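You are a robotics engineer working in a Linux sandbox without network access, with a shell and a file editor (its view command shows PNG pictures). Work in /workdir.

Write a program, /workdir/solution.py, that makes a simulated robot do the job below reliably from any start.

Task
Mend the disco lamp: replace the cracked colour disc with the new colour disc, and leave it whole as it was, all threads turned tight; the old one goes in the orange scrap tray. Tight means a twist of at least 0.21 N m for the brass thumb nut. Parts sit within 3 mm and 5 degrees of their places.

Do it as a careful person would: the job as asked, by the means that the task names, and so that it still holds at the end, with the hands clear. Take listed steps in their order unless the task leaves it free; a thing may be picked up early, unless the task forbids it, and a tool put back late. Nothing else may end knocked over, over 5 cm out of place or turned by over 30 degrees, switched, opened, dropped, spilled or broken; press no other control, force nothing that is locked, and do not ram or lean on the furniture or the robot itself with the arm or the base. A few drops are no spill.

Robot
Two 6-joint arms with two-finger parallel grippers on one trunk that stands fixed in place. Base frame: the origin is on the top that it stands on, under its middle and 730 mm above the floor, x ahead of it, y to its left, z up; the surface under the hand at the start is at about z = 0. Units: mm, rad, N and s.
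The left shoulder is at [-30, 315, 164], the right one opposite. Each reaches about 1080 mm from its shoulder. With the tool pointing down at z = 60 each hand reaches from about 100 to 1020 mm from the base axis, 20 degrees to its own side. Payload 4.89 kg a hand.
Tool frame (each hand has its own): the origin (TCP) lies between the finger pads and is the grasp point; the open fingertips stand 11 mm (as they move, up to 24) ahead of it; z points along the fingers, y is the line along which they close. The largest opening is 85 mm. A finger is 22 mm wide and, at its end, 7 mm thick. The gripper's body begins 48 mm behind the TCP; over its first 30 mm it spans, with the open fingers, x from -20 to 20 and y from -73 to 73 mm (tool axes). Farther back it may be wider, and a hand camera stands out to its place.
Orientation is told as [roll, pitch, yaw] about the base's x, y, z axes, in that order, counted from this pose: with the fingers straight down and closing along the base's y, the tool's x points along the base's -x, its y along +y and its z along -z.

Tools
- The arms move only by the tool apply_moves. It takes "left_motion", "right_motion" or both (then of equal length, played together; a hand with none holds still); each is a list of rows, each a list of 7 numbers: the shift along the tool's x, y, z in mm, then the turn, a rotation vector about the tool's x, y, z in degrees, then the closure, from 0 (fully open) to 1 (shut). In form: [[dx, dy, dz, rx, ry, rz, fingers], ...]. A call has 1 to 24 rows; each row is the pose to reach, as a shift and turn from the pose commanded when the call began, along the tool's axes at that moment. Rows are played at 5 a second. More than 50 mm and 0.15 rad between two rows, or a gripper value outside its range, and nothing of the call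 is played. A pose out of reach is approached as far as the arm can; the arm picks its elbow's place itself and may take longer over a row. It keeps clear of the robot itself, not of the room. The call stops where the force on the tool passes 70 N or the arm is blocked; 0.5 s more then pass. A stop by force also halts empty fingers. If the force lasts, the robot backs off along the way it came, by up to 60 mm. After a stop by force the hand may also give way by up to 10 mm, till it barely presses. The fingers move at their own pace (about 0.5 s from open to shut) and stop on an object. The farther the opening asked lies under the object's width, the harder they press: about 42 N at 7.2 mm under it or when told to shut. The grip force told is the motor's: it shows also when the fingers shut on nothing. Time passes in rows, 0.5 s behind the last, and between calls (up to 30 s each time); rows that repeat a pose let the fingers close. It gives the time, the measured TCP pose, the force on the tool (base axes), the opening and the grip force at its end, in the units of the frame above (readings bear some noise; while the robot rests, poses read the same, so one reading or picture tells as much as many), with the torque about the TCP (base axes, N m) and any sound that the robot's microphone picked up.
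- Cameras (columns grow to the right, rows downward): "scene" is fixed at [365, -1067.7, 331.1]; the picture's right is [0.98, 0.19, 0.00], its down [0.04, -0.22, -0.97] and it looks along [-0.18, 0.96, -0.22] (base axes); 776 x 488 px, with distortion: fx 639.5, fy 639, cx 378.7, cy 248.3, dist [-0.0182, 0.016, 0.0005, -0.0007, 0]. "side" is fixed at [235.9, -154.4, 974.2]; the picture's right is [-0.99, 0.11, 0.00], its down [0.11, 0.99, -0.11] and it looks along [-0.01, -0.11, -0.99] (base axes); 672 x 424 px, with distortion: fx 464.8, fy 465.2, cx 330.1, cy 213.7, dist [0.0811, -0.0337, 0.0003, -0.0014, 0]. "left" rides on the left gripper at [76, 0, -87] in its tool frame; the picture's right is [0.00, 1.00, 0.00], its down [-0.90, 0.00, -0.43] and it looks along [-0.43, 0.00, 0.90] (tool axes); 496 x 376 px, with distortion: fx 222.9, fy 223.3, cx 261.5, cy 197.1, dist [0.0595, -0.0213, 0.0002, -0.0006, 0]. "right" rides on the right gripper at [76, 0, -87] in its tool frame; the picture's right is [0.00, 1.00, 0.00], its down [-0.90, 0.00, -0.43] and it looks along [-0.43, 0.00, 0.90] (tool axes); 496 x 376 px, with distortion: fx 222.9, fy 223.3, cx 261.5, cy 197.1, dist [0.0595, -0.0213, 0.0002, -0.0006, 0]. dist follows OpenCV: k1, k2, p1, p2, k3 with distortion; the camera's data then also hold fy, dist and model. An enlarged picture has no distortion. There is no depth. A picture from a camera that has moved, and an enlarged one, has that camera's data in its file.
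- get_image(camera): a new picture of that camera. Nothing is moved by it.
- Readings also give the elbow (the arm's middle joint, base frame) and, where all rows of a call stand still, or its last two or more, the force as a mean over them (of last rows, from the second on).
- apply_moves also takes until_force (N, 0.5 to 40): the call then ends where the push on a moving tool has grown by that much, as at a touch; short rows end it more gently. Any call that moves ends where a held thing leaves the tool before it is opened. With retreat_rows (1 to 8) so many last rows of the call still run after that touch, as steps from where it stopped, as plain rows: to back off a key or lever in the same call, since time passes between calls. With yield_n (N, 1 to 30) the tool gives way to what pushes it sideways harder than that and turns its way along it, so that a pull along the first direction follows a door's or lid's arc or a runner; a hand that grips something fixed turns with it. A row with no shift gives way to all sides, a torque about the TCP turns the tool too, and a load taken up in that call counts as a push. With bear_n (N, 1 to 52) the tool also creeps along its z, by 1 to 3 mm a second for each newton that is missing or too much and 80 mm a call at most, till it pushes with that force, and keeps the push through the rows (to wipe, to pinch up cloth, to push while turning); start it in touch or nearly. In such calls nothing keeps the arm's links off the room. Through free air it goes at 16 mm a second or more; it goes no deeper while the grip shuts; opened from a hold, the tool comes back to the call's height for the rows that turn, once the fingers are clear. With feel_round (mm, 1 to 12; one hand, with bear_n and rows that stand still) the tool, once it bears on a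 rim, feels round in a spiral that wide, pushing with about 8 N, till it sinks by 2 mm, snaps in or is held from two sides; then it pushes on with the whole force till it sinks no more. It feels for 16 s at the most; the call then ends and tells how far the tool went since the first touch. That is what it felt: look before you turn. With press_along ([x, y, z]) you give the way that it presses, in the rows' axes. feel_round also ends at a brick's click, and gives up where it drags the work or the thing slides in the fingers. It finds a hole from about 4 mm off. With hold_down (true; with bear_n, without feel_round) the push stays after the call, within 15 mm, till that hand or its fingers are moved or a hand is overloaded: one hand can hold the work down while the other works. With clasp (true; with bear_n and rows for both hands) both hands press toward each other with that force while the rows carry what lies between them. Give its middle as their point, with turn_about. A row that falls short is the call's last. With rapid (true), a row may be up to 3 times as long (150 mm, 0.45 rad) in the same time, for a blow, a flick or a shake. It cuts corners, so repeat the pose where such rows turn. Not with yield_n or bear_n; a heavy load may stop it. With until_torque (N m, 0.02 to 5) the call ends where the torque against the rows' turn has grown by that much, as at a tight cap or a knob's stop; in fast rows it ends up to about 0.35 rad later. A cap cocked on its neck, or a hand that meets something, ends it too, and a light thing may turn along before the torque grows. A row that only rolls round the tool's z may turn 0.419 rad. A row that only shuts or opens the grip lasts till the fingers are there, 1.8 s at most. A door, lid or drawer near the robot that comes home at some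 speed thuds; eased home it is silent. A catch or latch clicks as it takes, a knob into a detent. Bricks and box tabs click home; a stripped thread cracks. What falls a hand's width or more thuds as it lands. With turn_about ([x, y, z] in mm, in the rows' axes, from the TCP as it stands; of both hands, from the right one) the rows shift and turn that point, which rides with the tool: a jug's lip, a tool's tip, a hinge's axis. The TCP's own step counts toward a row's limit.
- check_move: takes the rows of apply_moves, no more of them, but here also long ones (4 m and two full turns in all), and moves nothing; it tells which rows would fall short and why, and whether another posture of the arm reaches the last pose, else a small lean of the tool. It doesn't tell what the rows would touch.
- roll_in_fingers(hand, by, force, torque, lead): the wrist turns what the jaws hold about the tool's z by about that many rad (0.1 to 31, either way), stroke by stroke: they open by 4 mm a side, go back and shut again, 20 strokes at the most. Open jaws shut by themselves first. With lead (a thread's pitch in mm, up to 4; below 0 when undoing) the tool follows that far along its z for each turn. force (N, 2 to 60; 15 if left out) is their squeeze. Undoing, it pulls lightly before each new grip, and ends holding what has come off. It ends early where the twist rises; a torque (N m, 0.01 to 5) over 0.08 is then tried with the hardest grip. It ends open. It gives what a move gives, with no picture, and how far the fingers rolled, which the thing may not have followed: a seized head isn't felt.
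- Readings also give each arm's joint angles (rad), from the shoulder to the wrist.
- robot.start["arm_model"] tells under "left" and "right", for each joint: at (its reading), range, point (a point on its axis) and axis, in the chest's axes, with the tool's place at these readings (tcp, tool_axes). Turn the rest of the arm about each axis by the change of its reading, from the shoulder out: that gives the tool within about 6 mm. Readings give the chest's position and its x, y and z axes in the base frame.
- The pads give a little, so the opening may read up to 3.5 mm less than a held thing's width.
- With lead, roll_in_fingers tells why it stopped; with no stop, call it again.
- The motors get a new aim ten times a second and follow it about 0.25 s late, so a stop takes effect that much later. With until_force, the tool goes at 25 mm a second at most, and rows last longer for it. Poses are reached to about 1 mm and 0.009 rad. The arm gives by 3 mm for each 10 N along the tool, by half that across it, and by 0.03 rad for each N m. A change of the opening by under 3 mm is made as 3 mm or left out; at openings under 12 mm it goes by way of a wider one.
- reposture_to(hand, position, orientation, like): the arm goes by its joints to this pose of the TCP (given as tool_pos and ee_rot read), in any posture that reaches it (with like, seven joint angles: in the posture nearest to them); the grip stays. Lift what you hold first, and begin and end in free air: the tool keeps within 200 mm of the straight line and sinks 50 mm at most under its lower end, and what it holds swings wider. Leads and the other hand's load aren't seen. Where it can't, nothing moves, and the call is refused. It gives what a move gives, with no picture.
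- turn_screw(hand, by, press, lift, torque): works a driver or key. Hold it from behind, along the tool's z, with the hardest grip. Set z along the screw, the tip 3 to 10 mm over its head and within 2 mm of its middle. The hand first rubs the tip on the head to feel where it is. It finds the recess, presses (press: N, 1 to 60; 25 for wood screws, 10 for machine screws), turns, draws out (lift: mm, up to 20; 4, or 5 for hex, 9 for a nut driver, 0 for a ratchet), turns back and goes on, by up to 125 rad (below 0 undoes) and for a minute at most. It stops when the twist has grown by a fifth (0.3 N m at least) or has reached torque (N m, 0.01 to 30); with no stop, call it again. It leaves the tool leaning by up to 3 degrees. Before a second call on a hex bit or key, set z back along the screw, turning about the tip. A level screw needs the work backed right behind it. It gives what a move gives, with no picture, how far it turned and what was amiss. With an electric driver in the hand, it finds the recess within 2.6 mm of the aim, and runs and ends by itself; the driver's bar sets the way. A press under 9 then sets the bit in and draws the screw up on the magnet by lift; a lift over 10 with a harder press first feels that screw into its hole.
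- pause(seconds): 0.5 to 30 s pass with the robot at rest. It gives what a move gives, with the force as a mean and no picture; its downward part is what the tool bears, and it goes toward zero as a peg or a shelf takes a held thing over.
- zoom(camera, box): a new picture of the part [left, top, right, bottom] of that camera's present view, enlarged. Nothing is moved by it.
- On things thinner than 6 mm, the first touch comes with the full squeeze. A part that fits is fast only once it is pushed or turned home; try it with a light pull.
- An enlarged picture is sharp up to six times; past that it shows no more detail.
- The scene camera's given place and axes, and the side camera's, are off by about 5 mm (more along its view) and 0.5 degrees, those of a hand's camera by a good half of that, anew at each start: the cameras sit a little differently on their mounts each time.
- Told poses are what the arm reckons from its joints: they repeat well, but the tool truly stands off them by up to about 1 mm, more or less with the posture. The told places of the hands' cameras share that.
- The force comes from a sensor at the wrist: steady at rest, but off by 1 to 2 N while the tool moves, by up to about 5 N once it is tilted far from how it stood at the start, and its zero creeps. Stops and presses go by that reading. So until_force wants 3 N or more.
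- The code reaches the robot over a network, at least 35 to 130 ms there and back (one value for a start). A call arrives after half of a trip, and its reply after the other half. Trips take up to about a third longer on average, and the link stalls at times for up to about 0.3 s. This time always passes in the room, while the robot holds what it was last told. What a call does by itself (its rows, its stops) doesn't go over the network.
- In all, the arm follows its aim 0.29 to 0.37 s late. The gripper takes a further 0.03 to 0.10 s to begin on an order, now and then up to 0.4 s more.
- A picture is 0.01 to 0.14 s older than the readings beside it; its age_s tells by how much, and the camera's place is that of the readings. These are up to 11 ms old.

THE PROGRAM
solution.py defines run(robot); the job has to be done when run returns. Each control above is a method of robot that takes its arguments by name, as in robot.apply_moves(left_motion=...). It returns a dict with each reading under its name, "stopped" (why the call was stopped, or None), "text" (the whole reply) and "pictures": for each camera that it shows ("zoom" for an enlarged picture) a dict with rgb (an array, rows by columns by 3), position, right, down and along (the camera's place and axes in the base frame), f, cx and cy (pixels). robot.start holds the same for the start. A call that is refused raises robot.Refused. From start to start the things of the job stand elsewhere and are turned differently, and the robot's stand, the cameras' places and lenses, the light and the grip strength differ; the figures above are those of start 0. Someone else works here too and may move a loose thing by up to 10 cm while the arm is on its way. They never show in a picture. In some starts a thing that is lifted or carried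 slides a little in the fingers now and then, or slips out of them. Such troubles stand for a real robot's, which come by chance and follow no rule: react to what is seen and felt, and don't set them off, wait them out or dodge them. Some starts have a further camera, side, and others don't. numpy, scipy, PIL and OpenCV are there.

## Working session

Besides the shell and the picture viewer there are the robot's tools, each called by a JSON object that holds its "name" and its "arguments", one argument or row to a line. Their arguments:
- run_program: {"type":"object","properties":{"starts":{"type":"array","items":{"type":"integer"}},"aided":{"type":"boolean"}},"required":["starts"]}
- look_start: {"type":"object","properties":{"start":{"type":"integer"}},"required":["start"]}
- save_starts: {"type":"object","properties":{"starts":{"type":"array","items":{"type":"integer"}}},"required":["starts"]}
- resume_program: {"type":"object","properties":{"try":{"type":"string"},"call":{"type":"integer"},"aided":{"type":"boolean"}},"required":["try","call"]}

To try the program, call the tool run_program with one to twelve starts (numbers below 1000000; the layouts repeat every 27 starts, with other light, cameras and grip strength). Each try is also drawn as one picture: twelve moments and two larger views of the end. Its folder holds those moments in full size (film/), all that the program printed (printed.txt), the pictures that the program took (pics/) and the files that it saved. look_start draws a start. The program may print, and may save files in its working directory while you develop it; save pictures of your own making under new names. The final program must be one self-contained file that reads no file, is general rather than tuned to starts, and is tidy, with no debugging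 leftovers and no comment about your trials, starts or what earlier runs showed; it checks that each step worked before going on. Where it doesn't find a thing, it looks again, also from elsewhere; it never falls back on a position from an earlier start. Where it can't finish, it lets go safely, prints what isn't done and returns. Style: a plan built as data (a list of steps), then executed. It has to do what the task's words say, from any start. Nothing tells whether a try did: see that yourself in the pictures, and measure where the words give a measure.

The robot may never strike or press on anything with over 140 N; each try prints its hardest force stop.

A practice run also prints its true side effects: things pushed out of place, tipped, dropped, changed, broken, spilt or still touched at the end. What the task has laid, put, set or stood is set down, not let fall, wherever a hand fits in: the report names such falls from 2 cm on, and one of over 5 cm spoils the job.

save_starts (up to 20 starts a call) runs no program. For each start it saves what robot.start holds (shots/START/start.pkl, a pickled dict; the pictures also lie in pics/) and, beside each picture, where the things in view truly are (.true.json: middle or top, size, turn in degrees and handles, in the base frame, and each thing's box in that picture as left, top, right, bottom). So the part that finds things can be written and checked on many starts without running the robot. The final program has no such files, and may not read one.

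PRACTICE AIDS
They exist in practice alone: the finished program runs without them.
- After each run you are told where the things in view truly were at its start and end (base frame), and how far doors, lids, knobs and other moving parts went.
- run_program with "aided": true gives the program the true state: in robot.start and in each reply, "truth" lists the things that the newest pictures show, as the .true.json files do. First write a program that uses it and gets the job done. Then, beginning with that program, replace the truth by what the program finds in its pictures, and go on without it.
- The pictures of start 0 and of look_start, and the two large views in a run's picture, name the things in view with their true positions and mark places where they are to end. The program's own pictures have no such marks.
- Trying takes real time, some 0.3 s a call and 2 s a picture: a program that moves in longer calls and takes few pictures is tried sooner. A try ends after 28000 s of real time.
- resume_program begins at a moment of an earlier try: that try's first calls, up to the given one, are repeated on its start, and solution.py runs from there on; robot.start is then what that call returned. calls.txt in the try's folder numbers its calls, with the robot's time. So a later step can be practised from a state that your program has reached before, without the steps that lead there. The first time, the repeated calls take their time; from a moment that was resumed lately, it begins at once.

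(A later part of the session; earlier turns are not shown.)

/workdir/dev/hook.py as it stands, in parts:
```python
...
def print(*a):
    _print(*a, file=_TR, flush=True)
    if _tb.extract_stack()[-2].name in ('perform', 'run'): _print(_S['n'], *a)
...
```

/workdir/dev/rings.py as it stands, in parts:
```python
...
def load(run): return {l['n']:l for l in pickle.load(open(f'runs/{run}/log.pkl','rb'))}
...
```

```bash
cd /workdir && cat dev/part2.py
```

```text
# Moving

class Arm:
    """One arm with its camera. A pose is (position, axes); aim is the pose commanded, from which rows count."""

    def __init__(self, robot, hand):
        self.robot, self.hand, self.reply = robot, hand, robot.start
        self.base = np.array(robot.start["arm_model"][hand]["point"][0])
        self.aim = self.first_pose = self.pose()
        self.first_picture = robot.start["pictures"][hand]
        self.fix = np.zeros(6)
        self.opening = FULL

    def read(self, name):
        return self.reply[f"{self.hand}_{name}"]

    def pose(self):
        return np.array(self.read("tool_pos")), about("xyz", np.degrees(self.read("ee_rot"))) @ DOWN

    def wrist(self):
        """The last joint's angle, counted like a roll about the tool's z."""
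        return np.degrees(self.read("joint angles")[-1]) * (1 if self.hand == "right" else -1)

    def look(self, point=None, half=0):
        """A picture from the hand: of all that it sees, or enlarged to reach half mm round a point."""
        if point is None:
            return View(self.robot.get_image(camera=self.hand)["pictures"][self.hand], self.fix)
        (position, axes), (first_position, first_axes) = self.pose(), self.first_pose
        point = first_position + first_axes @ axes.T @ (point - position)
        view = View(self.first_picture, self.fix)
        size = np.array(view.picture["rgb"].shape[1::-1]) - 1
        corner = size * min(half * view.scale(point) / size[1], 0.495)
        middle = np.clip(view.pixel(point), corner + 0.1, size - corner)
        box = np.r_[middle - corner, middle + corner].tolist()
        return View(self.robot.zoom(camera=self.hand, box=box)["pictures"]["zoom"], self.fix)

    def rows(self, poses):
        position, axes = self.aim
        return [np.r_[axes.T @ (p - position), Rotation.from_matrix(axes.T @ a).as_rotvec(degrees=True)]
                for p, a in poses]

    def motion(self, rows):
        return {f"{self.hand}_motion": [[*map(float, row), float(1 - self.opening / FULL)] for row in rows]}

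    def reaches(self, *poses):
        return "every row is in reach" in self.robot.check_move(**self.motion(self.rows(poses)))["text"]

    def play(self, rows, **limit):
        """Play rows; tell whether they ran to their end rather than to the limit given."""
        self.reply = self.robot.apply_moves(**self.motion(rows), **limit)
        (position, axes), stopped = self.aim, self.reply["stopped"]
        shift = axes @ rows[-1][:3]
        if not stopped and "out of reach" not in self.reply["text"]:
            self.aim = position + shift, axes @ Rotation.from_rotvec(rows[-1][3:], degrees=True).as_matrix()
            return True
        if stopped and "row's line" in stopped:
            self.aim = position + unit(shift) * ((self.pose()[0] - position) @ unit(shift)), axes
        else:
            self.aim = self.pose()
        if not stopped or "asked" not in stopped:
            raise Mishap(stopped or "the place is out of reach")
        return False

    def go(self, *poses, step=48, **limit):
        path = [pose for start, end in zip((self.aim, *poses), poses) for pose in between(start, end, step)]
        return all(self.play(self.rows(path[i:i + 24]), **limit) for i in range(0, len(path), 24))

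    def shift(self, by, **options):
        return self.go((self.aim[0] + by, self.aim[1]), **options)

    def settle(self):
        """In free air, draw the aim toward the pose read, so that the two cannot drift apart."""
        (position, axes), (read_position, read_axes) = self.aim, self.pose()
        turn = Rotation.from_matrix(axes.T @ read_axes).as_rotvec()
        self.aim = position + 0.35 * (read_position - position), axes @ Rotation.from_rotvec(0.35 * turn).as_matrix()

    def set_opening(self, opening):
        self.opening = min(opening, FULL)
        self.play([np.zeros(6)])

    def roll(self, degrees, opening=None, advance=0, rate=23.7, **limit):
        """Take an opening, then roll about the tool's z at rate degrees a row while advancing along it."""
        first = [] if opening in (None, self.opening) else [np.zeros(6)]
        self.opening = self.opening if opening is None else opening
        calls = int(abs(degrees) // (22 * rate)) + 1
        count = int(abs(degrees) / calls // rate) + 1
        rows = [np.array([0, 0, advance, 0, 0, degrees]) * k / count / calls for k in range(1, count + 1)]
        return all(self.play(rows if call else first + rows, **limit) for call in range(calls))

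    def roll_to(self, wrist, opening=None, **options):
        return self.roll(wrist - self.wrist(), opening, **options)

    def stand_by(self):
        """Go up and out of the way, in front of the arm's own base."""
        place = np.array([self.base[0] + 360, self.base[1] + 30 * np.sign(self.base[1]), 430])
        self.go((np.r_[self.aim[0][:2], place[2]], self.aim[1]), (place, DOWN))

    def outline(self):
        """Points on the underside of the fingers, knuckles, body and camera, in the tool's frame."""
        side = self.opening / 2
        slabs = ((-11, 11, side + 7, 24), (-15, 15, side + 24, -12), (-20, 20, side + 32, -48), (20, 100, 30, -65))
        return np.array([(x, y, z) for low, high, half, z in slabs
                         for x in np.linspace(low, high, 7) for y in np.linspace(-half, half, 15)])


# The job

@dataclass
class Part:
    name: str
    kind: Kind
    x: float
    spot: tuple
    fitted: bool = False        # whether it is on its seat
    top: np.ndarray = None      # where it was last known to be
    axis: np.ndarray = None
    yaw: float = 0              # the guard's own; for a round part, that under which the hand left it

    def place(self, top, yaw, axis=UP):
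        self.top, self.yaw, self.axis = top, yaw, axis

    def blocks(self):
        return [Block(self.top + height * UP, self.yaw, (length, width), rounding)
                for length, width, rounding, height in self.kind.bulk]


class Job:
    def __init__(self, robot):
        self.robot = robot
        self.arms = [Arm(robot, hand) for hand in ("left", "right")]
        self.parts = {name: Part(name, *data, fitted=name != "new disc") for name, data in PARTS.items()}
        self.nuts = [self.parts["right nut"], self.parts["left nut"]]
        self.arm = self.lamp = self.tray = self.board = None
        self.plan_points = self.clutter = None      # the board seen from above, and what is not bare of it
        self.held = self.hold = None                # the part in the hand; its top and axis in the tool's frame

    # Where things are

    def seat(self, part):
        return self.lamp.at(part.x, 0, part.kind.seat)

    def place_lamp(self, middle, yaw):
        self.lamp = Block(np.r_[middle[:2], HOUSING[2]], yaw, HOUSING[:2])
        for part in self.parts.values():
            if part.fitted:
                part.place(self.seat(part) + (0 if part.top is None else part.top[2] - part.kind.seat) * UP, yaw)

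    def blocks(self, but=None):
        """All that is known to stand on the board."""
        pins = ((STUD_X, STUD_TOP), (-STUD_X, STUD_TOP), (0, SPINDLE_TOP))
        blocks = [self.lamp] + [Block(self.lamp.at(x, 0, z), 0, (0, 0), 3) for x, z in pins]
        blocks += [block for part in self.parts.values() if part.top is not None and part is not self.held
                   and part is not but for block in part.blocks()]
        return blocks + [self.tray] if self.tray else blocks

    def survey(self, shift=0):
        """Look the whole board over from above: the lamp, the tray and the bare places."""
        self.travel(self.lamp.at(shift, 100, 330), facing(self.lamp.yaw))
        view = [self.arm.look()]
        lamp, contrast = find_block(view, "lamp", [HOUSING], self.lamp.top, 130, self.lamp.yaw + np.arange(-45, 46, 3))
        if contrast > 0.3 and (apart(lamp.top, self.lamp.top) > 8 or abs(lamp.yaw - self.lamp.yaw) > 4):
            self.place_lamp(lamp.top, lamp.yaw)
        tray, contrast = find_block(view, "orange", [(*TRAY[:2], 22)], self.lamp.top, 380, np.arange(0, 90, 5), 3)
        if contrast > 0.25:
            self.tray = Block(tray.at(0, 0, TRAY[2]), tray.yaw, tray.half)
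        if self.board is None:
            board, contrast = find_block(view, "wood", [BOARD], self.lamp.top, 150,
                                         self.lamp.yaw + np.arange(-30, 31, 1.5), 3)
            if contrast < 0.2:
                raise Mishap("the board is not seen")
            self.board = board
        self.plan_points = grid(self.board.top, about("z", self.lamp.yaw), 320, 2)
        flat = view[0].sample(view[0].tones, self.plan_points)
        edges = np.linalg.norm(cv2.morphologyEx(flat, cv2.MORPH_GRADIENT, np.ones((3, 3))), axis=2) > 0.3
        edges &= self.board.outside(self.plan_points) < -10
        self.clutter = cv2.dilate(edges.astype(np.float32), np.ones((7, 7)))

    def free_spot(self, part):
        """The place on the board nearest to a part's own spot that has room for it and the fingers."""
        points = self.plan_points
        taken = np.maximum(self.clutter, self.board.outside(points) > -3)
        for block in self.blocks(but=part):
            taken = np.maximum(taken, np.clip(1 - block.outside(points) / 14, 0, 1))
        length, width, rounding, _ = part.kind.bulk[0]
        room = round(max(length + rounding, part.kind.opening / 2 + 10)) | 1, round(width + rounding + 2) | 1
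        cost = 3000 * cv2.blur(taken, room) + apart(points, self.lamp.at(*part.spot, 0))
        return points.reshape(-1, 3)[cost.argmin()]

    def find_pair(self, models, along):
        """Find two round things (rings, top) that lie as far apart as the studs: their middle, yaw and the camera."""
        tops = []
        for rings, top in models:
            view = self.arm.look(top, rings[-1][0] + 14)
            fit = find_rings(view, rings, [(top, along)], 9)
            if fit.share < SEEN:
                return None
            tops.append(fit.top)
        return np.mean(tops, axis=0), tops[0] - tops[1], view.place

    def measure_lamp(self, height=150):
        """Fix the lamp's place by its studs, or by the nuts on them, looking past whatever the hand holds."""
        models = [(NUT.rings, nut.top) if nut.fitted else (STUD_RINGS, self.lamp.at(nut.x, 0, STUD_TOP))
                  for nut in self.nuts]
        for x, y, z in ((0, 90, height), (20, 70, height + 30), (-20, 110, height + 50)):
            self.travel(self.lamp.at(x, y, z), self.pose_for(self.lamp.top)[1] if self.held else facing(self.lamp.yaw))
            pair = self.find_pair(models, UP)
            if pair and abs(np.linalg.norm(pair[1][:2]) - 2 * STUD_X) < 1:
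                return self.place_lamp(pair[0], heading(pair[1]))
        raise Mishap("the studs are not seen")

    def sight(self, part, least=SEEN):
        """Look for a part where it should be, and note where it is."""
        kind = part.kind
        if kind is GUARD:
            plate, contrast = find_block([self.arm.look()], "purple", [(*kind.bulk[0][:2], part.top[2])], part.top, 12,
                                         part.yaw + np.arange(-8, 9), 1)
            if contrast < 0.3 or (part.fitted and apart(plate.top, part.top) > 6):
                return False
            if not part.fitted:
                part.place(plate.top, plate.yaw)
            return True
        view = self.arm.look(part.top - 0.3 * kind.foot * UP, kind.bulk[0][2] + 15)
        axes = [UP] + [about("yz", [tilt, turn]) @ UP for tilt, count in ((5, 6), (10, 12))
                       for turn in np.arange(count) * 360 / count]
        others = [(part.top + rise * UP, axis) for rise in (-9, -4, 0, 4, 9) for axis in axes]
        fit = measure(view, kind.rings, part.top, part.axis, others, 11)
        if fit.share < least:
            return False
        part.place(fit.top, part.yaw, fit.axis)
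        part.fitted = apart(fit.top, self.seat(part)) < 4
        return True

    def approach(self, part, least):
        """Hover over a part, looking until it is seen right under the hand."""
        for _ in range(3):
            top, axis = part.top, part.axis
            grasp = self.grasp(part)
            if grasp is None:
                return False
            self.travel(grasp[0] + HOVER * axis, grasp[1])
            if not self.sight(part, least):
                return False
            if apart(top, part.top) < 5 and angle(axis, part.axis) < 4:
                return True
        return False

    def candidates(self, part, middle, reach):
        """The likeliest places (top, yaw) of a part that is not where it was, best first."""
        kind, view = part.kind, self.arm.look(middle, reach)
        if kind is GUARD:
            plate, contrast = find_block([view], "purple", [(*kind.bulk[0][:2], BOARD[2] + kind.foot)], middle, reach,
                                         self.lamp.yaw + np.arange(-90, 90, 3))
            return [(plate.top, plate.yaw)] if contrast > 0.25 else []
        guard = self.parts["guard"]
        found = []
        for level, on_lamp in ((BOARD[2], False), (GUARD.seat if guard.fitted else HOUSING[2], True)):
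            places, score = ring_scores(view, kind.rings, np.r_[middle[:2], level + kind.foot], UP, reach, reach / 170)
            score[(self.board.outside(places) > 50) | ((self.lamp.outside(places) < 0) != on_lamp)] = 0
            for other in self.parts.values():
                if other is not part and other is not guard and other.top is not None:
                    score[other.blocks()[0].outside(places) < 0] = 0
            for _ in range(3):
                found.append((score.max(), places[score.argmax()]))
                score[apart(places, found[-1][1]) < 20] = 0
        return [(top, self.lamp.yaw) for score, top in sorted(found, key=lambda hit: -hit[0])[:3] if score > 0]

    def find(self, part):
        """End hovering over a part, open. If it is not where it was, search the board from several sides."""
        self.arm.opening = part.kind.opening
        if part.top is not None and self.approach(part, SEEN):
            return
        last, was_fitted = part.top, part.fitted
        for shift in (0, -150, 150):
            self.survey(shift)
            near = last is not None and shift == 0
            places = self.candidates(part, *((last, 150) if near else (self.board.top, 320)))
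            if near and (was_fitted or apart(last, self.seat(part)) < 30):
                places.insert(0, (self.seat(part) + (not was_fitted) * part.kind.proud * UP, self.lamp.yaw))
            for top, yaw in places:
                part.place(top, yaw)
                part.fitted = apart(top, self.seat(part)) < 4
                if self.approach(part, SEEN if part.fitted else KNOWN):
                    return
            part.top, part.axis, part.fitted = last, UP, was_fitted
        raise Mishap(f"the {part.name} is not found")

    # Carrying

    def holding(self):
        return abs(self.arm.read("width") - self.held.kind.width) < 3.5
< truncated lines 293-306 >
...[outline, top - self.held.kind.foot * axis + spread @ swing(-UP, axis).T])
        start, end = (self.arm.aim[0] * [1, 1, 0], self.arm.aim[1]), (position * [1, 1, 0], axes)
        points = np.vstack([p + outline @ a.T for p, a in [start, *between(start, end, 10)]])
        room = min(headroom(points, self.blocks(), 12), points[:, 2].min() - TRAY[2])
        height = max(self.arm.aim[0][2], position[2], 12 - room)
        up, over = ((p + height * UP, a) for p, a in (start, end))
        self.move(up, up, over, over, (position, axes))
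        self.arm.settle()

    def grasp(self, part):
        """The pose for taking a part: clear of its neighbours, in reach, and leaning as little as may be."""
        blocks = [block for block in self.blocks(but=part) if block.outside(part.top) > 0]
        for lean in (0, 10, 20, 28, -15):
            for turn in (0,) if part.kind is GUARD else (0, 30, -30, 60, -60, 90, -90):
                axes = swing(UP, part.axis) @ facing(part.yaw + turn) @ about("y", lean)
                rise = part.kind.grip - PINCH + 9 * np.sin(np.radians(abs(lean)))
                position = part.top + rise * part.axis - PINCH * axes[:, 2]
                if (headroom(position + self.arm.outline() @ axes.T, blocks, 3) > 2
                        and self.arm.reaches((position + HOVER * part.axis, axes), (position - 8 * UP, axes))):
                    return position, axes
        return None

    def reach_for(self, part, wrist=None):
        """Find a part and bring the open fingers down round it, if asked with the wrist rolled to an angle."""
        self.find(part)
        grasp = self.grasp(part)
        if grasp is None:
            raise Mishap(f"there is no room to take the {part.name}")
        self.move((grasp[0] + HOVER * part.axis, grasp[1]))
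        if wrist is not None:
            self.arm.roll_to(wrist)
        if not self.move((grasp[0], self.arm.aim[1]), step=5, until_force=6):
            raise Mishap(f"the fingers met something on the way to the {part.name}")

    def close_on(self, part):
        self.arm.set_opening(part.kind.squeeze)
        if abs(self.arm.read("width") - part.kind.width) > 3:
            raise Mishap(f"the fingers missed the {part.name}")

    def lift(self, part):
        """Draw the gripped part straight up until it is free."""
        position, axes = self.arm.pose()
        self.held, self.hold = part, (axes.T @ (part.top - position), axes.T @ part.axis)
        fitted, part.fitted = part.fitted, False
        if not self.move((self.arm.aim[0] + HOVER * UP, self.arm.aim[1]), step=5, until_force=18):
            self.move((position, axes), step=5, until_force=5)
            self.held, part.fitted = None, fitted
            raise Mishap(f"the {part.name} is stuck")

    def take(self, part):
        if self.held is part:
            return
        self.reach_for(part)
        if part.kind is NUT and part.fitted:
            return self.unscrew(part)
        self.close_on(part)
        self.lift(part)

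    def check_hold(self):
        """See how the part sits in the fingers now; tell whether it could be seen."""
        kind, (position, axes) = self.held.kind, self.arm.pose()
        top, axis = position + axes @ self.hold[0], axes @ self.hold[1]
        if kind is GUARD:
            pair = self.find_pair([(kind.rings, top + side * STUD_X * axes[:, 1]) for side in (1, -1)], axis)
            if not pair:
                return False
            middle, span, camera = pair
            top = camera + (middle - camera) * 2 * STUD_X / np.linalg.norm(span)
        else:
            view = self.arm.look(top - 0.3 * kind.foot * axis, kind.bulk[0][2] + 14)
            others = [(top + rise * axis, Rotation.from_rotvec(tilt * axes[:, 1], degrees=True).apply(axis))
                      for rise in (-8, -4, 0, 4) for tilt in range(-16, 17, 4)]
            warp = np.eye(3) - kind.oval * np.outer(axes[:, 1], axes[:, 1])
            top, axis, share = measure(view, kind.rings, top, axis, others, 9, warp)
            if share < SEEN:
                return False
        self.hold = axes.T @ (top - position), axes.T @ axis
        return True

    def pose_for(self, top):
        """The pose that holds the carried part level, with its top at a point."""
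        axes = facing(self.lamp.yaw)
        axes = swing(axes @ self.hold[1], UP) @ axes
        return top - axes @ self.hold[0], axes

    def bring(self, top):
        """Hold the carried part level at a point; tell whether it was seen in the fingers there."""
        self.travel(*self.pose_for(top))
        seen = self.check_hold()
        self.move(self.pose_for(top))
        return seen

    def lower(self, top, *forces):
        """Lower the carried part till it bears; tell whether it got down to the point for its top."""
        position, axes = self.pose_for(top)
        for force in forces:
            if self.move((position - 11 * UP, axes), step=3, until_force=force):
                raise Mishap(f"nothing bears the {self.held.name}")
            if self.arm.pose()[0][2] < position[2] + 4.5:
                return True
        return False

    def release(self, top):
        """Let the part go where it bears, rise, and see that it stands."""
        part, self.held = self.held, None
        part.place(top, self.lamp.yaw)
        part.fitted = apart(top, self.seat(part)) < 4
        self.arm.set_opening(self.arm.read("width") + 4)
        self.arm.set_opening(part.kind.opening)
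        self.arm.shift(HOVER * UP, step=20)
        if not self.sight(part):
            raise Mishap(f"the {part.name} is not where it was left")

    def put_down(self, foot):
        top = foot + self.held.kind.foot * UP
        self.bring(top + 35 * UP)
        if not self.lower(top, 3, 5):
            self.clutter[apart(self.plan_points, foot) < 30] = 1
            raise Mishap("something lies in the way")
        self.release(top)

    def press(self, force):
        """Push down in small steps up to a force, and ease off."""
        start, rest = self.arm.aim, self.arm.read("contact_force")[2]
        for _ in range(14):
            self.arm.shift(-1.5 * UP)
            if self.arm.read("contact_force")[2] - rest > force:
                return self.move(start)
        raise Mishap(f"the {self.held.name} does not bear")

    def turn_tight(self):
        """Turn a nut that has come down in small steps with the hardest grip; tell whether it got tight."""
        self.arm.roll_to(min(self.arm.wrist(), STROKE - 120), NUT.opening)
        rest = self.arm.read("wrist_torque")[2]
        self.arm.set_opening(NUT.squeeze - 3)
        for _ in range(30):
            self.arm.roll(4)
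            if self.arm.read("wrist_torque")[2] - rest > TIGHT:
                return True
        return False

    # The steps of the plan

    def find_lamp(self):
        """Find the lamp by its guard, give it to the nearer arm and send the other one away."""
        plate = (*GUARD.bulk[0][:2], GUARD.seat)
        pictures = [p for name, p in self.robot.start["pictures"].items() if name not in ("left", "right")]
        if self.arm:
            for arm in self.arms:
                arm.stand_by()
            pictures = [self.robot.get_image(camera=name)["pictures"][name] for name in self.robot.start["pictures"]]
        self.arm = self.arm or self.arms[0]
        guard, contrast = find_block([View(p) for p in pictures], "purple", [plate, (7, 46, 135)],
                                     np.array([450, 0, 0]), 600, np.arange(-180, 0, 10), 5)
        if contrast < 0.2:
            raise Mishap("the lamp is not seen")
        self.arm, other = sorted(self.arms, key=lambda arm: apart(arm.base, guard.top))
        other.stand_by()
        self.place_lamp(guard.top, -90)
        self.arm.shift(max(380 - self.arm.aim[0][2], 0) * UP)
        for _ in range(2):
            self.travel(self.lamp.at(0, 20, 330), facing(self.lamp.yaw))
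            view = self.arm.look()
            guard, contrast = find_block([view], "purple", [plate], self.lamp.top, 200, np.arange(-180, 0, 3))
            if contrast < 0.3:
                raise Mishap("the lamp is not seen from above")
            self.place_lamp(guard.top, guard.yaw)

    def calibrate(self):
        """Work out how the camera sits on the hand from three views of the nuts."""
        sightings = []
        for height, turn in ((250, 0), (180, 80), (180, -80)):
            self.travel(self.lamp.at(0, 0, height), facing(self.lamp.yaw + turn))
            for index, nut in enumerate(self.nuts):
                view = self.arm.look(nut.top, 32)
                fit = find_rings(view, NUT.rings, [(nut.top + rise * UP, UP) for rise in (-3, 3)], 16)
                if fit.share < SEEN:
                    raise Mishap(f"the {nut.name} is not seen")
                sightings.append((index, view.picture, view.pixel(fit.top), view.scale(fit.top)))

        def misses(x):
            tops = np.c_[x[6:].reshape(2, 2), [NUT.seat] * 2]
            seen = [(View(picture, x[:6]).pixel(tops[index]) - pixel) / scale
                    for index, picture, pixel, scale in sightings]
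            return np.r_[np.ravel(seen), x[:3] * 0.03, x[3:6] * 20, apart(*tops) - 2 * STUD_X]

        result = least_squares(misses, np.r_[self.arm.fix, self.nuts[0].top[:2], self.nuts[1].top[:2]])
        if abs(result.fun).max() > 1:
            raise Mishap("the views of the nuts disagree")
        self.arm.fix, ends = result.x[:6], result.x[6:].reshape(2, 2)
        self.place_lamp(ends.mean(0), heading(ends[0] - ends[1]))
        self.survey()

    def unscrew(self, nut):
        """Undo a nut stroke by stroke until a light pull draws it off, and end holding it."""
        arm, loose_top = self.arm, NUT.seat + NUT.proud
        self.reach_for(nut, STROKE)
        self.close_on(nut)
        arm.roll(-16, rate=2)
        for stroke in range(16):
            climb = np.clip(loose_top + NUT.grip - arm.aim[0][2], 0, PITCH * 2 * STROKE / 360)
            arm.roll_to(-STROKE, NUT.width - 5, advance=-climb)
            start = arm.aim
            if stroke * 2 * STROKE / 360 > NUT.proud / PITCH:
                self.close_on(nut)
                if arm.shift(5 * UP, step=1, until_force=4):
                    break
                arm.go(start)
            arm.roll_to(STROKE, NUT.opening - 2)
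        else:
            raise Mishap(f"the {nut.name} does not come off")
        nut.top = np.r_[nut.top[:2], (loose_top if nut.fitted else nut.top[2]) + 5]
        self.lift(nut)
        arm.roll_to(0)

    def set_aside(self, part):
        if not self.held:
            self.survey()
        self.take(part)
        self.put_down(self.free_spot(part))

    def scrap(self, part):
        """Lay a part in the tray, unless it lies there, and see that it does."""
        for shift in (0, 150, -150):
            self.survey(shift)
            if self.tray:
                break
        else:
            raise Mishap("the tray is not seen")
        if self.tray.outside(part.top) > -20:
            self.take(part)
            self.put_down(self.tray.at(0, 0, TRAY_FLOOR))
            self.survey()
        self.find(part)
        if self.tray.outside(part.top) > -20:
            raise Mishap(f"the {part.name} is not in the tray")

    def fit(self, part):
        """Put a part on its seat, and see that it sits there."""
        kind = part.kind
        self.take(part)
        for _ in range(3):
            self.measure_lamp(max(150, kind.seat + kind.grip + HOVER))
            top = self.seat(part) + kind.proud * UP
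            if not self.bring(top + HOVER * UP):
                raise Mishap(f"the {part.name} is not seen in the fingers")
            if self.lower(top, 4, 8):
                break
            self.move(self.pose_for(top + HOVER * UP), step=10)
        else:
            raise Mishap(f"the {part.name} does not go on")
        if kind.press:
            self.press(kind.press)
        self.release(top)
        if np.linalg.norm(part.top - top) > 2.2 or angle(part.axis, UP) > 3:
            raise Mishap(f"the {part.name} does not sit right")

    def tighten(self, nut):
        """Screw a nut down stroke by stroke, slowly near its seat, and turn it tight."""
        arm = self.arm
        if not nut.fitted:
            self.fit(nut)
        self.reach_for(nut, -STROKE)
        if not nut.fitted:
            raise Mishap(f"the {nut.name} is off its stud")
        for _ in range(14):
            left = arm.aim[0][2] - NUT.grip - NUT.seat
            fast = left > 1.8 * PITCH
            if not arm.roll_to(STROKE, NUT.width - 5, advance=np.clip(left, 0, PITCH * 2 * STROKE / 360),
                               rate=23.7 if fast else 8, until_torque=0.15 if fast else 0.07) and self.turn_tight():
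                break
            arm.roll_to(-STROKE, NUT.opening - 2)
        else:
            raise Mishap(f"the {nut.name} does not get tight")
        arm.set_opening(NUT.opening)
        arm.shift(HOVER * UP, step=20)
        arm.roll_to(0)
        nut.place(self.seat(nut), self.lamp.yaw)
        if not self.approach(nut, SEEN) or np.linalg.norm(nut.top - self.seat(nut)) > 2.2:
            self.fit(nut)
            raise Mishap(f"the {nut.name} got tight before it was down")

    def inspect(self):
        """See that the lamp stands with both nuts on, and take the hand clear."""
        self.measure_lamp()
        self.survey()

    # Mishaps

    def let_go(self):
        """Empty the hand, setting down what it still holds, and rise."""
        if self.held and self.holding():
            self.put_down(self.free_spot(self.held))
            return
        if self.held:
            position, axes = self.arm.pose()
            self.held.place(np.r_[(position + axes @ self.hold[0])[:2], BOARD[2] + self.held.kind.foot], self.lamp.yaw)
            self.held = None
        self.arm.set_opening(max(self.arm.opening, self.arm.read("width") + 10))
        self.arm.shift(np.clip(250 - self.arm.aim[0][2], 0, HOVER) * UP, step=20)
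        self.arm.roll_to(0)

    def perform(self, action, *names):
        """Do one step of the plan; after a mishap, let go, look again and start the step anew."""
        for attempt in range(TRIES):
            try:
                if attempt and self.board:
                    self.let_go()
                    self.survey()
                getattr(self, action)(*(self.parts[name] for name in names))
                return True
            except (Mishap, self.robot.Refused) as mishap:
                print(f"{action} {' '.join(names)}: {mishap}")
        return False


def run(robot):
    job = Job(robot)
    for index, step in enumerate(PLAN):
        if not job.perform(*step):
            if job.board:
                job.perform("let_go")
            print("Not done:", "; ".join(" ".join(step).replace("_", " ") for step in PLAN[index:]))
            return
    print("The lamp is mended.")
```

```bash
cd /workdir && cat dev/hook.py && cat dev/x1.py && cat dev/t12.py && cat lm.py
```

```text
# ---- development hook ----
import pickle as _pk, time as _tm, traceback as _tb
np.set_printoptions(precision=2, suppress=True, linewidth=200)
_TR = open('trace.txt', 'w'); _print = print
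def print(*a):
    _print(*a, file=_TR, flush=True)
    if _tb.extract_stack()[-2].name in ('perform', 'run'): _print(_S['n'], *a)
_LOG = []; _S = dict(n=0, job=None, t=0, truth=None)
class _Proxy:
    def __init__(s, r): s.__dict__.update(_r=r, start=r.start, Refused=r.Refused)
    def __getattr__(s, k):
        def f(**kw):
            _S['n'] += 1
            r = getattr(s._r, k)(**kw); j = _S['job']
            if r.get('truth'): _S['truth'] = r['truth']
            who = '/'.join([x.name for x in _tb.extract_stack()[:-1] if hasattr(Job, x.name) and x.name not in ('perform', 'move')][-3:])
            if k == 'apply_moves':
                h = 'left' if 'left_motion' in kw else 'right'; _S['t'] = r['t']
                ex = [l[:70] for l in r['text'].split('\n') if l.startswith(('stopped', 'heard')) or 'out of reach' in l]
                print(_S['n'], f"{r['t']:.0f}s", who, np.array(r[h + '_tool_pos']), np.degrees(r[h + '_ee_rot']).round(0), 'F', np.array(r[h + '_contact_force']), 'T', r[h + '_wrist_torque'][2], 'w', r[h + '_width'], *ex)
            elif k in ('zoom', 'get_image'):
                a = j.arm if j else None
                _LOG.append(dict(tag=who, n=_S['n'], pic=list(r['pictures'].values())[0], truth=r.get('truth'), p=a and a.pose()[0], R=a and a.pose()[1], fix=a and a.fix.copy()))
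            elif k == 'check_move' and 'every row' not in r['text']: print(_S['n'], 'check', r['text'][:150])
            return r
        return f
def _true(p):
    ts = [t for t in _S['truth'] or [] if 'centre' in t and 'foot_top_z' in t and not any(w in t['name'] for w in ('board', 'leaflet', 'housing'))]
    if not ts: return ''
    t = min(ts, key=lambda t: np.linalg.norm(np.r_[t['centre'][:2], t['foot_top_z'][1]] - p))
    return f"[true {t['name']} {t['centre'][:2]} z{t['foot_top_z']} tilt {t['tilt']}]"
_fr = find_rings
def find_rings(view, rings, guesses, *a, **k):
    f = _fr(view, rings, guesses, *a, **k)
    print('    ', _S['n'], f'rings{rings[0][0]}x{len(guesses)}', f.top, 'd', f.top - guesses[len(guesses) // 2][0], 'ax', np.degrees(f.axis[:2]).round(1), f'q{f.share:.2f}', _true(f.top) if len(guesses) == 1 else '')
    return f
_fb = find_block
def find_block(views, colour, *a, **k):
    b, c = _fb(views, colour, *a, **k); print('    ', _S['n'], 'block', colour, b.top, round(float(b.yaw), 1), f'c{c:.2f}'); return b, c
_pf = Job.perform
def _perform(s, *step):
    _S['job'] = s; print('==', *step, 'call', _S['n'], 'fix', s.arm and s.arm.fix * [1, 1, 1, 57, 57, 57], 'lamp', s.lamp and (s.lamp.top[:2], round(float(s.lamp.yaw), 2)))
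    return _pf(s, *step)
Job.perform = _perform
_run = run
def run(robot):
    try: _run(_Proxy(robot))
    finally: _pk.dump(_LOG, open('log.pkl', 'wb'))

def _run(robot):
    job = Job(robot)
    job.perform("find_lamp"); job.perform("calibrate")
    arm, nut = job.arm, job.nuts[0]
    def yaw():
        r = robot.get_image(camera=arm.hand)
        ts = [t for t in r['truth'] if 'nut' in t['name']]
        t = min(ts, key=lambda t: np.hypot(*(np.array(t['centre'][:2]) - nut.top[:2])))
        return {k: v for k, v in t.items() if k in ('turned', 'yaw', 'turn', 'foot_top_z')} or t
    def tq(n=3):
        out = [arm.read('wrist_torque')[2]]
        for _ in range(n):
            out.append(robot.pause(seconds=0.5)[arm.hand + '_wrist_torque'][2])
        return out
    job.reach_for(nut, 0)
    job.close_on(nut)
    print('XX start', tq(), yaw())
    for k in range(12):
        arm.roll(-3); print('XX undo', k, round(arm.wrist(), 1), arm.read('width'), tq(2), yaw())
    for k in range(18):
        arm.roll(3); print('XX do', k, round(arm.wrist(), 1), arm.read('width'), tq(4), yaw())
        if arm.read('wrist_torque')[2] > 0.45: break
    arm.set_opening(37); print('XX open', tq(), yaw())
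    job.close_on(nut)
    for k in range(12):
        arm.roll(-3); print('XX undo', k, round(arm.wrist(), 1), arm.read('width'), tq(2), yaw())
import sys,pickle,time; sys.path.insert(0,'dev')
from part1 import *
np.set_printoptions(precision=2,suppress=True)
def over(view,pieces,fit,w=496):
    im=view.picture['rgb'][...,::-1].copy(); s=w/im.shape[1]; im=cv2.resize(im,None,fx=s,fy=s,interpolation=cv2.INTER_CUBIC)
    axes=about('yz',[angle(fit.axis,UP),heading(fit.axis)])
    P=(view.pixel(fit.top+contour(pieces,(view.place-fit.top)@axes)@axes.T)+.5)*s-.5
    for a,b in P: cv2.line(im,tuple(np.rint(a*16).astype(int)),tuple(np.rint(b*16).astype(int)),(255,255,0),1,cv2.LINE_AA,4)
    return im
if __name__=='__main__':
    L={l['n']:l for l in pickle.load(open('runs/017_start55/log.pkl','rb'))}
    ims=[]
    for ns,g in (((347,),(489,-306)),((356,),(485,-300)),((347,350,356),(489,-306)),((334,),(489,-306)),((362,),(469,-410)),((365,),(408,-346))):
        vs=[View(L[n]['pic'],L[n]['fix']) for n in ns]; t=time.time()
        f=find_fallen(vs,NUT.pieces,np.r_[g,9.],14); print(ns,f.top,round(angle(f.axis,UP)),round(heading(f.axis)),'%.2f'%f.share,'%.1fs'%(time.time()-t))
        ims.append(over(vs[0],NUT.pieces,f))
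    cv2.imwrite('pics/m1.png',np.vstack([np.hstack(ims[:3]),np.hstack(ims[3:])]))
# montage of log pictures: lm.py run cols width n1 n2 ... (call numbers) or tag regex
import sys,pickle,cv2,numpy as np,re
run,cols,w=sys.argv[1],int(sys.argv[2]),int(sys.argv[3]); sel=sys.argv[4:]
L=pickle.load(open(f'runs/{run}/log.pkl','rb'))
S=[l for l in L if any((str(l['n'])==s) if s.isdigit() else re.search(s,l['tag']) for s in sel)] if sel else L
ims=[]
for l in S:
    i=l['pic']['rgb'][...,::-1].copy(); h=int(i.shape[0]*w/i.shape[1]); i=cv2.resize(i,(w,h),interpolation=cv2.INTER_AREA if w<i.shape[1] else cv2.INTER_CUBIC)
    cv2.putText(i,f"{l['n']} {l['tag']}",(3,14),0,0.5,(0,255,255),1); ims.append(i)
H=max(i.shape[0] for i in ims); rows=(len(ims)+cols-1)//cols
M=np.zeros((rows*H,cols*w,3),np.uint8)
for k,i in enumerate(ims): M[k//cols*H:k//cols*H+i.shape[0],k%cols*w:k%cols*w+w]=i
cv2.imwrite('pics/m1.png',M); print(M.shape,len(ims))
```

```bash
cd /workdir && sed -n 288,312p dev/part2.py && ls runs | tail -50
```

```text
    # Carrying

    def holding(self):
        return abs(self.arm.read("width") - self.held.kind.width) < 3.5

    def move(self, *poses, **options):
        done = self.arm.go(*poses, **options)
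        if self.held and not self.holding():
            raise Mishap(f"the {self.held.name} has left the fingers")
        return done

    def travel(self, position, axes):
        """Go to a pose by a level way that takes the hand and its load over everything."""
        outline = self.arm.outline()
        if self.held:
            (top, axis), (length, width, rounding, _) = self.hold, self.held.kind.bulk[0]
            spread = grid(np.zeros(3), np.diag([width + rounding, length + rounding, 0]), 1, 0.2).reshape(-1, 3)
            outline = np.vstack([outline, top - self.held.kind.foot * axis + spread @ swing(-UP, axis).T])
        start, end = (self.arm.aim[0] * [1, 1, 0], self.arm.aim[1]), (position * [1, 1, 0], axes)
        points = np.vstack([p + outline @ a.T for p, a in [start, *between(start, end, 10)]])
        room = min(headroom(points, self.blocks(), 12), points[:, 2].min() - TRAY[2])
        height = max(self.arm.aim[0][2], position[2], 12 - room)
        up, over = ((p + height * UP, a) for p, a in (start, end))
        self.move(up, up, over, over, (position, axes))
002_start0
004_start0
005_start0
005_start4
006_start0
007_start0
008_start0
009_start13
009_start2
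009_start3
009_start7
009_start8
009_start9
010_start8
011_start1
011_start12
011_start14
011_start7
012_start1
013_start7
014_start27
014_start34
015_start34
016_start28
016_start29
016_start30
016_start31
016_start32
016_start33
016_start35
016_start36
016_start37
016_start38
016_start40
016_start43
017_start39
017_start41
017_start42
017_start54
017_start55
017_start56
017_start58
017_start59
017_start61
017_start62
017_start64
017_start66
```

View /workdir/start0/pics/000_scene.png

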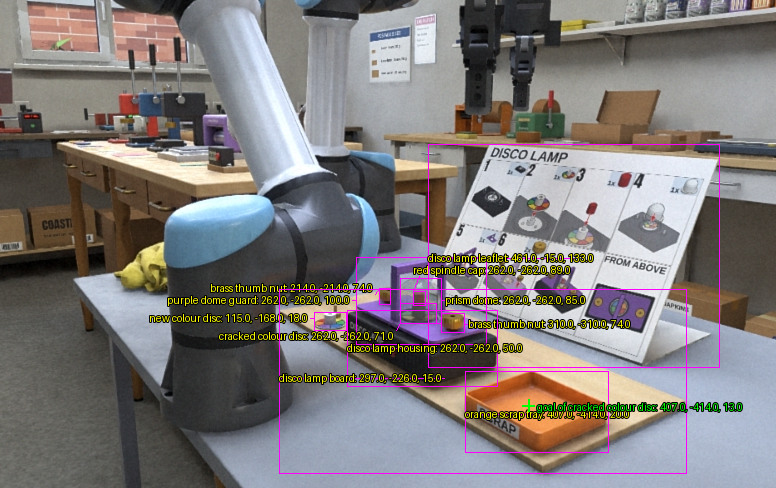

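```bash
cd /workdir && grep -n -B8 -A6 "left the tool" runs/017_start55/printed.txt runs/017_start55/trace.txt 2>/dev/null | cut -c1-220 | head -40; grep -n -B8 -A6 "left the tool" runs/017_start54/printed.txt runs/017_start54/trace.txt 2>/dev/null | cut -c1-220 | head -40; python3 -c "
import pickle,glob
f=sorted(glob.glob('shots/*/start.pkl'))[0]
s=pickle.load(open(f,'rb'))
for h in ('left','right'): print(s['arm_model'][h]['range'], s['arm_model'][h]['point'], s['arm_model'][h]['tcp'])
"
```

```text
runs/017_start55/printed.txt:1:339 fit right nut: stopped in row 11 (right hand): the held thing left the tool; the commanded pose is now the measured one
runs/017_start55/printed.txt-2-383 fit right nut: the right nut is not found
runs/017_start55/printed.txt-3-427 fit right nut: the right nut is not found
runs/017_start55/printed.txt-4-474 fit right nut: the right nut is not found
runs/017_start55/printed.txt-5-515 fit right nut: the right nut is not found
runs/017_start55/printed.txt-6-518 Not done: fit right nut; tighten right nut; scrap cracked disc; inspect
--
runs/017_start55/trace.txt-340-330 625s tighten/approach/travel [ 214.7 -212.7  157.4] [  0.  -0. 105.] F [ 0.3 -0.3 -0.1] T 0.0 w 36.9
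runs/017_start55/trace.txt-341-     331 rings3.33x1 [ 215.47 -211.77   83.  ] d [0.53 1.01 0.  ] ax [0. 0.] q1.00 [true brass thumb nut [215.0, -212.0] z[65.0, 83.0] tilt 0]
runs/017_start55/trace.txt-342-== fit right nut call 331 fix [ 0.81 -0.02  7.   -0.16  0.08  0.03] lamp (array([ 263.35, -260.53]), -44.61)
runs/017_start55/trace.txt-343-333 628s find/approach/travel [ 488.5 -309.1  101.9] [ 0.  0. 45.] F [ 0.1 -0.1  0.1] T 0.02 w 36.9
runs/017_start55/trace.txt-344-     334 rings3.33x1 [ 490.07 -308.14   27.  ] d [1.35 0.65 0.  ] ax [0. 0.] q0.96 [true brass thumb nut [489.0, -309.0] z[9.0, 27.0] tilt 0]
runs/017_start55/trace.txt-345-336 630s fit/take/reach_for [ 490.2 -307.9  101.1] [ 0.  0. 45.] F [-0.2  0.1  0. ] T 0.01 w 36.9
runs/017_start55/trace.txt-346-337 633s fit/take/reach_for [ 490.4 -308.    41.1] [ 0.  0. 45.] F [0.5 0.  0.5] T 0.03 w 36.9
runs/017_start55/trace.txt-347-338 634s fit/take/close_on [ 490.4 -308.    41.1] [ 0.  0. 45.] F [0.1 0.  0.4] T 0.03 w 27.6
runs/017_start55/trace.txt:348:339 636s fit/take/lift [ 490.4 -307.6   90.6] [ 0.  0. 45.] F [ 0.1 -0.3 -0.4] T -0.01 w 17.7 stopped in row 11 (right hand): the held thing left the tool; the comm
runs/017_start55/trace.txt:349:fit right nut: stopped in row 11 (right hand): the held thing left the tool; the commanded pose is now the measured one
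runs/017_start55/trace.txt-350-340 638s let_go [ 490.4 -307.6   90.7] [ 0.  0. 45.] F [ 0.2 -0.2 -0.7] T 0.0 w 27.6
runs/017_start55/trace.txt-351-341 639s let_go [ 490.2 -307.6  150.3] [ 0.  0. 45.] F [ 0.2 -0.1  0. ] T -0.01 w 27.6
runs/017_start55/trace.txt-352-342 640s let_go [ 490.3 -307.6  150.1] [ 0.  0. -3.] F [ 0.4 -0.1 -0.2] T -0.02 w 27.6
runs/017_start55/trace.txt-353-343 644s survey/travel [ 333.5 -189.6  329.8] [ 0. -0. 45.] F [ 0.3 -0.1 -0.1] T 0.01 w 27.6
runs/017_start55/trace.txt-354-     344 block lamp [ 265.35 -260.53   54.  ] -44.6 c0.70
runs/017_start55/trace.txt-355-     344 block orange [ 410.35 -413.53   22.  ] 50.0 c0.64
runs/017_start54/printed.txt:1:333 fit right nut: stopped in row 9 (right hand): the held thing left the tool; the commanded pose is now the measured one
runs/017_start54/printed.txt-2-431 The lamp is mended.
--
runs/017_start54/trace.txt-336-     324 rings3.33x1 [ 213.24 -215.87   83.  ] d [-0.15 -0.26  0.  ] ax [0. 0.] q1.00 [true brass thumb nut [213.0, -215.0] z[65.0, 83.0] tilt 0]
runs/017_start54/trace.txt-337-== fit right nut call 324 fix [-4.03 -0.87  2.43  0.03  0.1   0.1 ] lamp (array([ 261.91, -263.24]), -44.47)
runs/017_start54/trace.txt-338-326 634s find/approach/travel [ 488.8 -308.6  101.6] [ 0.  0. 45.] F [ 0.7 -0.1  1.2] T 0.04 w 37.2
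runs/017_start54/trace.txt-339-     327 rings3.33x1 [ 489.36 -309.77   27.  ] d [ 0.76 -0.22  0.  ] ax [0. 0.] q0.93 [true brass thumb nut [489.0, -309.0] z[9.0, 27.0] tilt 0]
runs/017_start54/trace.txt-340-329 635s fit/take/reach_for [ 489.4 -309.4  101. ] [ 0.  0. 45.] F [0.8 0.4 1.1] T 0.03 w 37.2
runs/017_start54/trace.txt-341-330 638s fit/take/reach_for [ 489.5 -309.1   40.7] [-0. -0. 45.] F [ 0.3 -0.3  0.5] T 0.01 w 37.2
runs/017_start54/trace.txt-342-331 640s fit/take/close_on [ 489.5 -309.1   40.7] [-0. -0. 45.] F [0.4 0.1 0.9] T 0.03 w 27.6
runs/017_start54/trace.txt-343-332 643s fit/take/lift [ 489.4 -309.   101.2] [-0. -0. 45.] F [ 0.8  0.1 -0.5] T 0.0 w 27.6
runs/017_start54/trace.txt:344:333 645s fit/measure_lamp/travel [ 324.3 -199.5  156.5] [-0. -0. 45.] F [ 0.5 -0.4  1. ] T 0.01 w 18.0 heard: thud stopped in row 9 (right hand): the held thing left the tool; the comma
runs/017_start54/trace.txt:345:fit right nut: stopped in row 9 (right hand): the held thing left the tool; the commanded pose is now the measured one
runs/017_start54/trace.txt-346-334 646s let_go [ 324.4 -199.4  156.6] [-0. -0. 45.] F [ 0.8 -0.2  1.1] T 0.01 w 28.0
runs/017_start54/trace.txt-347-335 648s let_go [ 324.6 -199.3  216.6] [-0. -0. 45.] F [ 0.9  0.1 -0.1] T -0.01 w 28.4
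runs/017_start54/trace.txt-348-336 649s let_go [ 324.6 -199.4  216.5] [-0. -0. 17.] F [ 0.2  0.1 -0.3] T 0.01 w 28.4
runs/017_start54/trace.txt-349-337 652s survey/travel [ 331.4 -192.   329.9] [-0. -0. 45.] F [0.4 0.2 0.7] T 0.0 w 28.0
runs/017_start54/trace.txt-350-     338 block lamp [ 263.91 -263.24   54.  ] -44.5 c0.60
runs/017_start54/trace.txt-351-     338 block orange [ 408.91 -416.24   22.  ] 50.0 c0.61
[[-2.96706, 2.96706], [-1.65806, 1.95477], [0.0, 0.0], [0.03491, 2.86234], [-1.15192, 4.76475], [-2.96706, 2.96706], [-3.05433, 3.05433]] [[60.0, 420.0, 0.0], [-29.6, 315.0, 0.0], [-29.6, 315.0, 0.0], [95.0, 380.9, 421.8], [393.2, 126.4, 417.4], [310.7, 29.8, 417.4], [386.8, -35.1, 317.4]] [386.7, -35.1, 175.4]
[[-2.96706, 2.96706], [-1.65806, 1.95477], [0.0, 0.0], [0.03491, 2.86234], [-1.15192, 4.76475], [-2.96706, 2.96706], [-3.05433, 3.05433]] [[60.0, -420.0, 0.0], [137.6, -305.9, 0.0], [137.6, -305.9, 0.0], [-134.7, -279.2, 350.7], [184.7, -496.3, 418.1], [256.1, -391.2, 418.1], [338.6, -447.3, 317.9]] [338.4, -447.1, 175.8]
```

```bash
cd /workdir && python3 lm.py 017_start55 3 496 334 344 347 350 356 362 && ls runs/017_start55
```

```text
(752, 1488, 3) 6
calls.txt
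film
film.png
log.pkl
pics
printed.txt
solution.py
trace.txt
```

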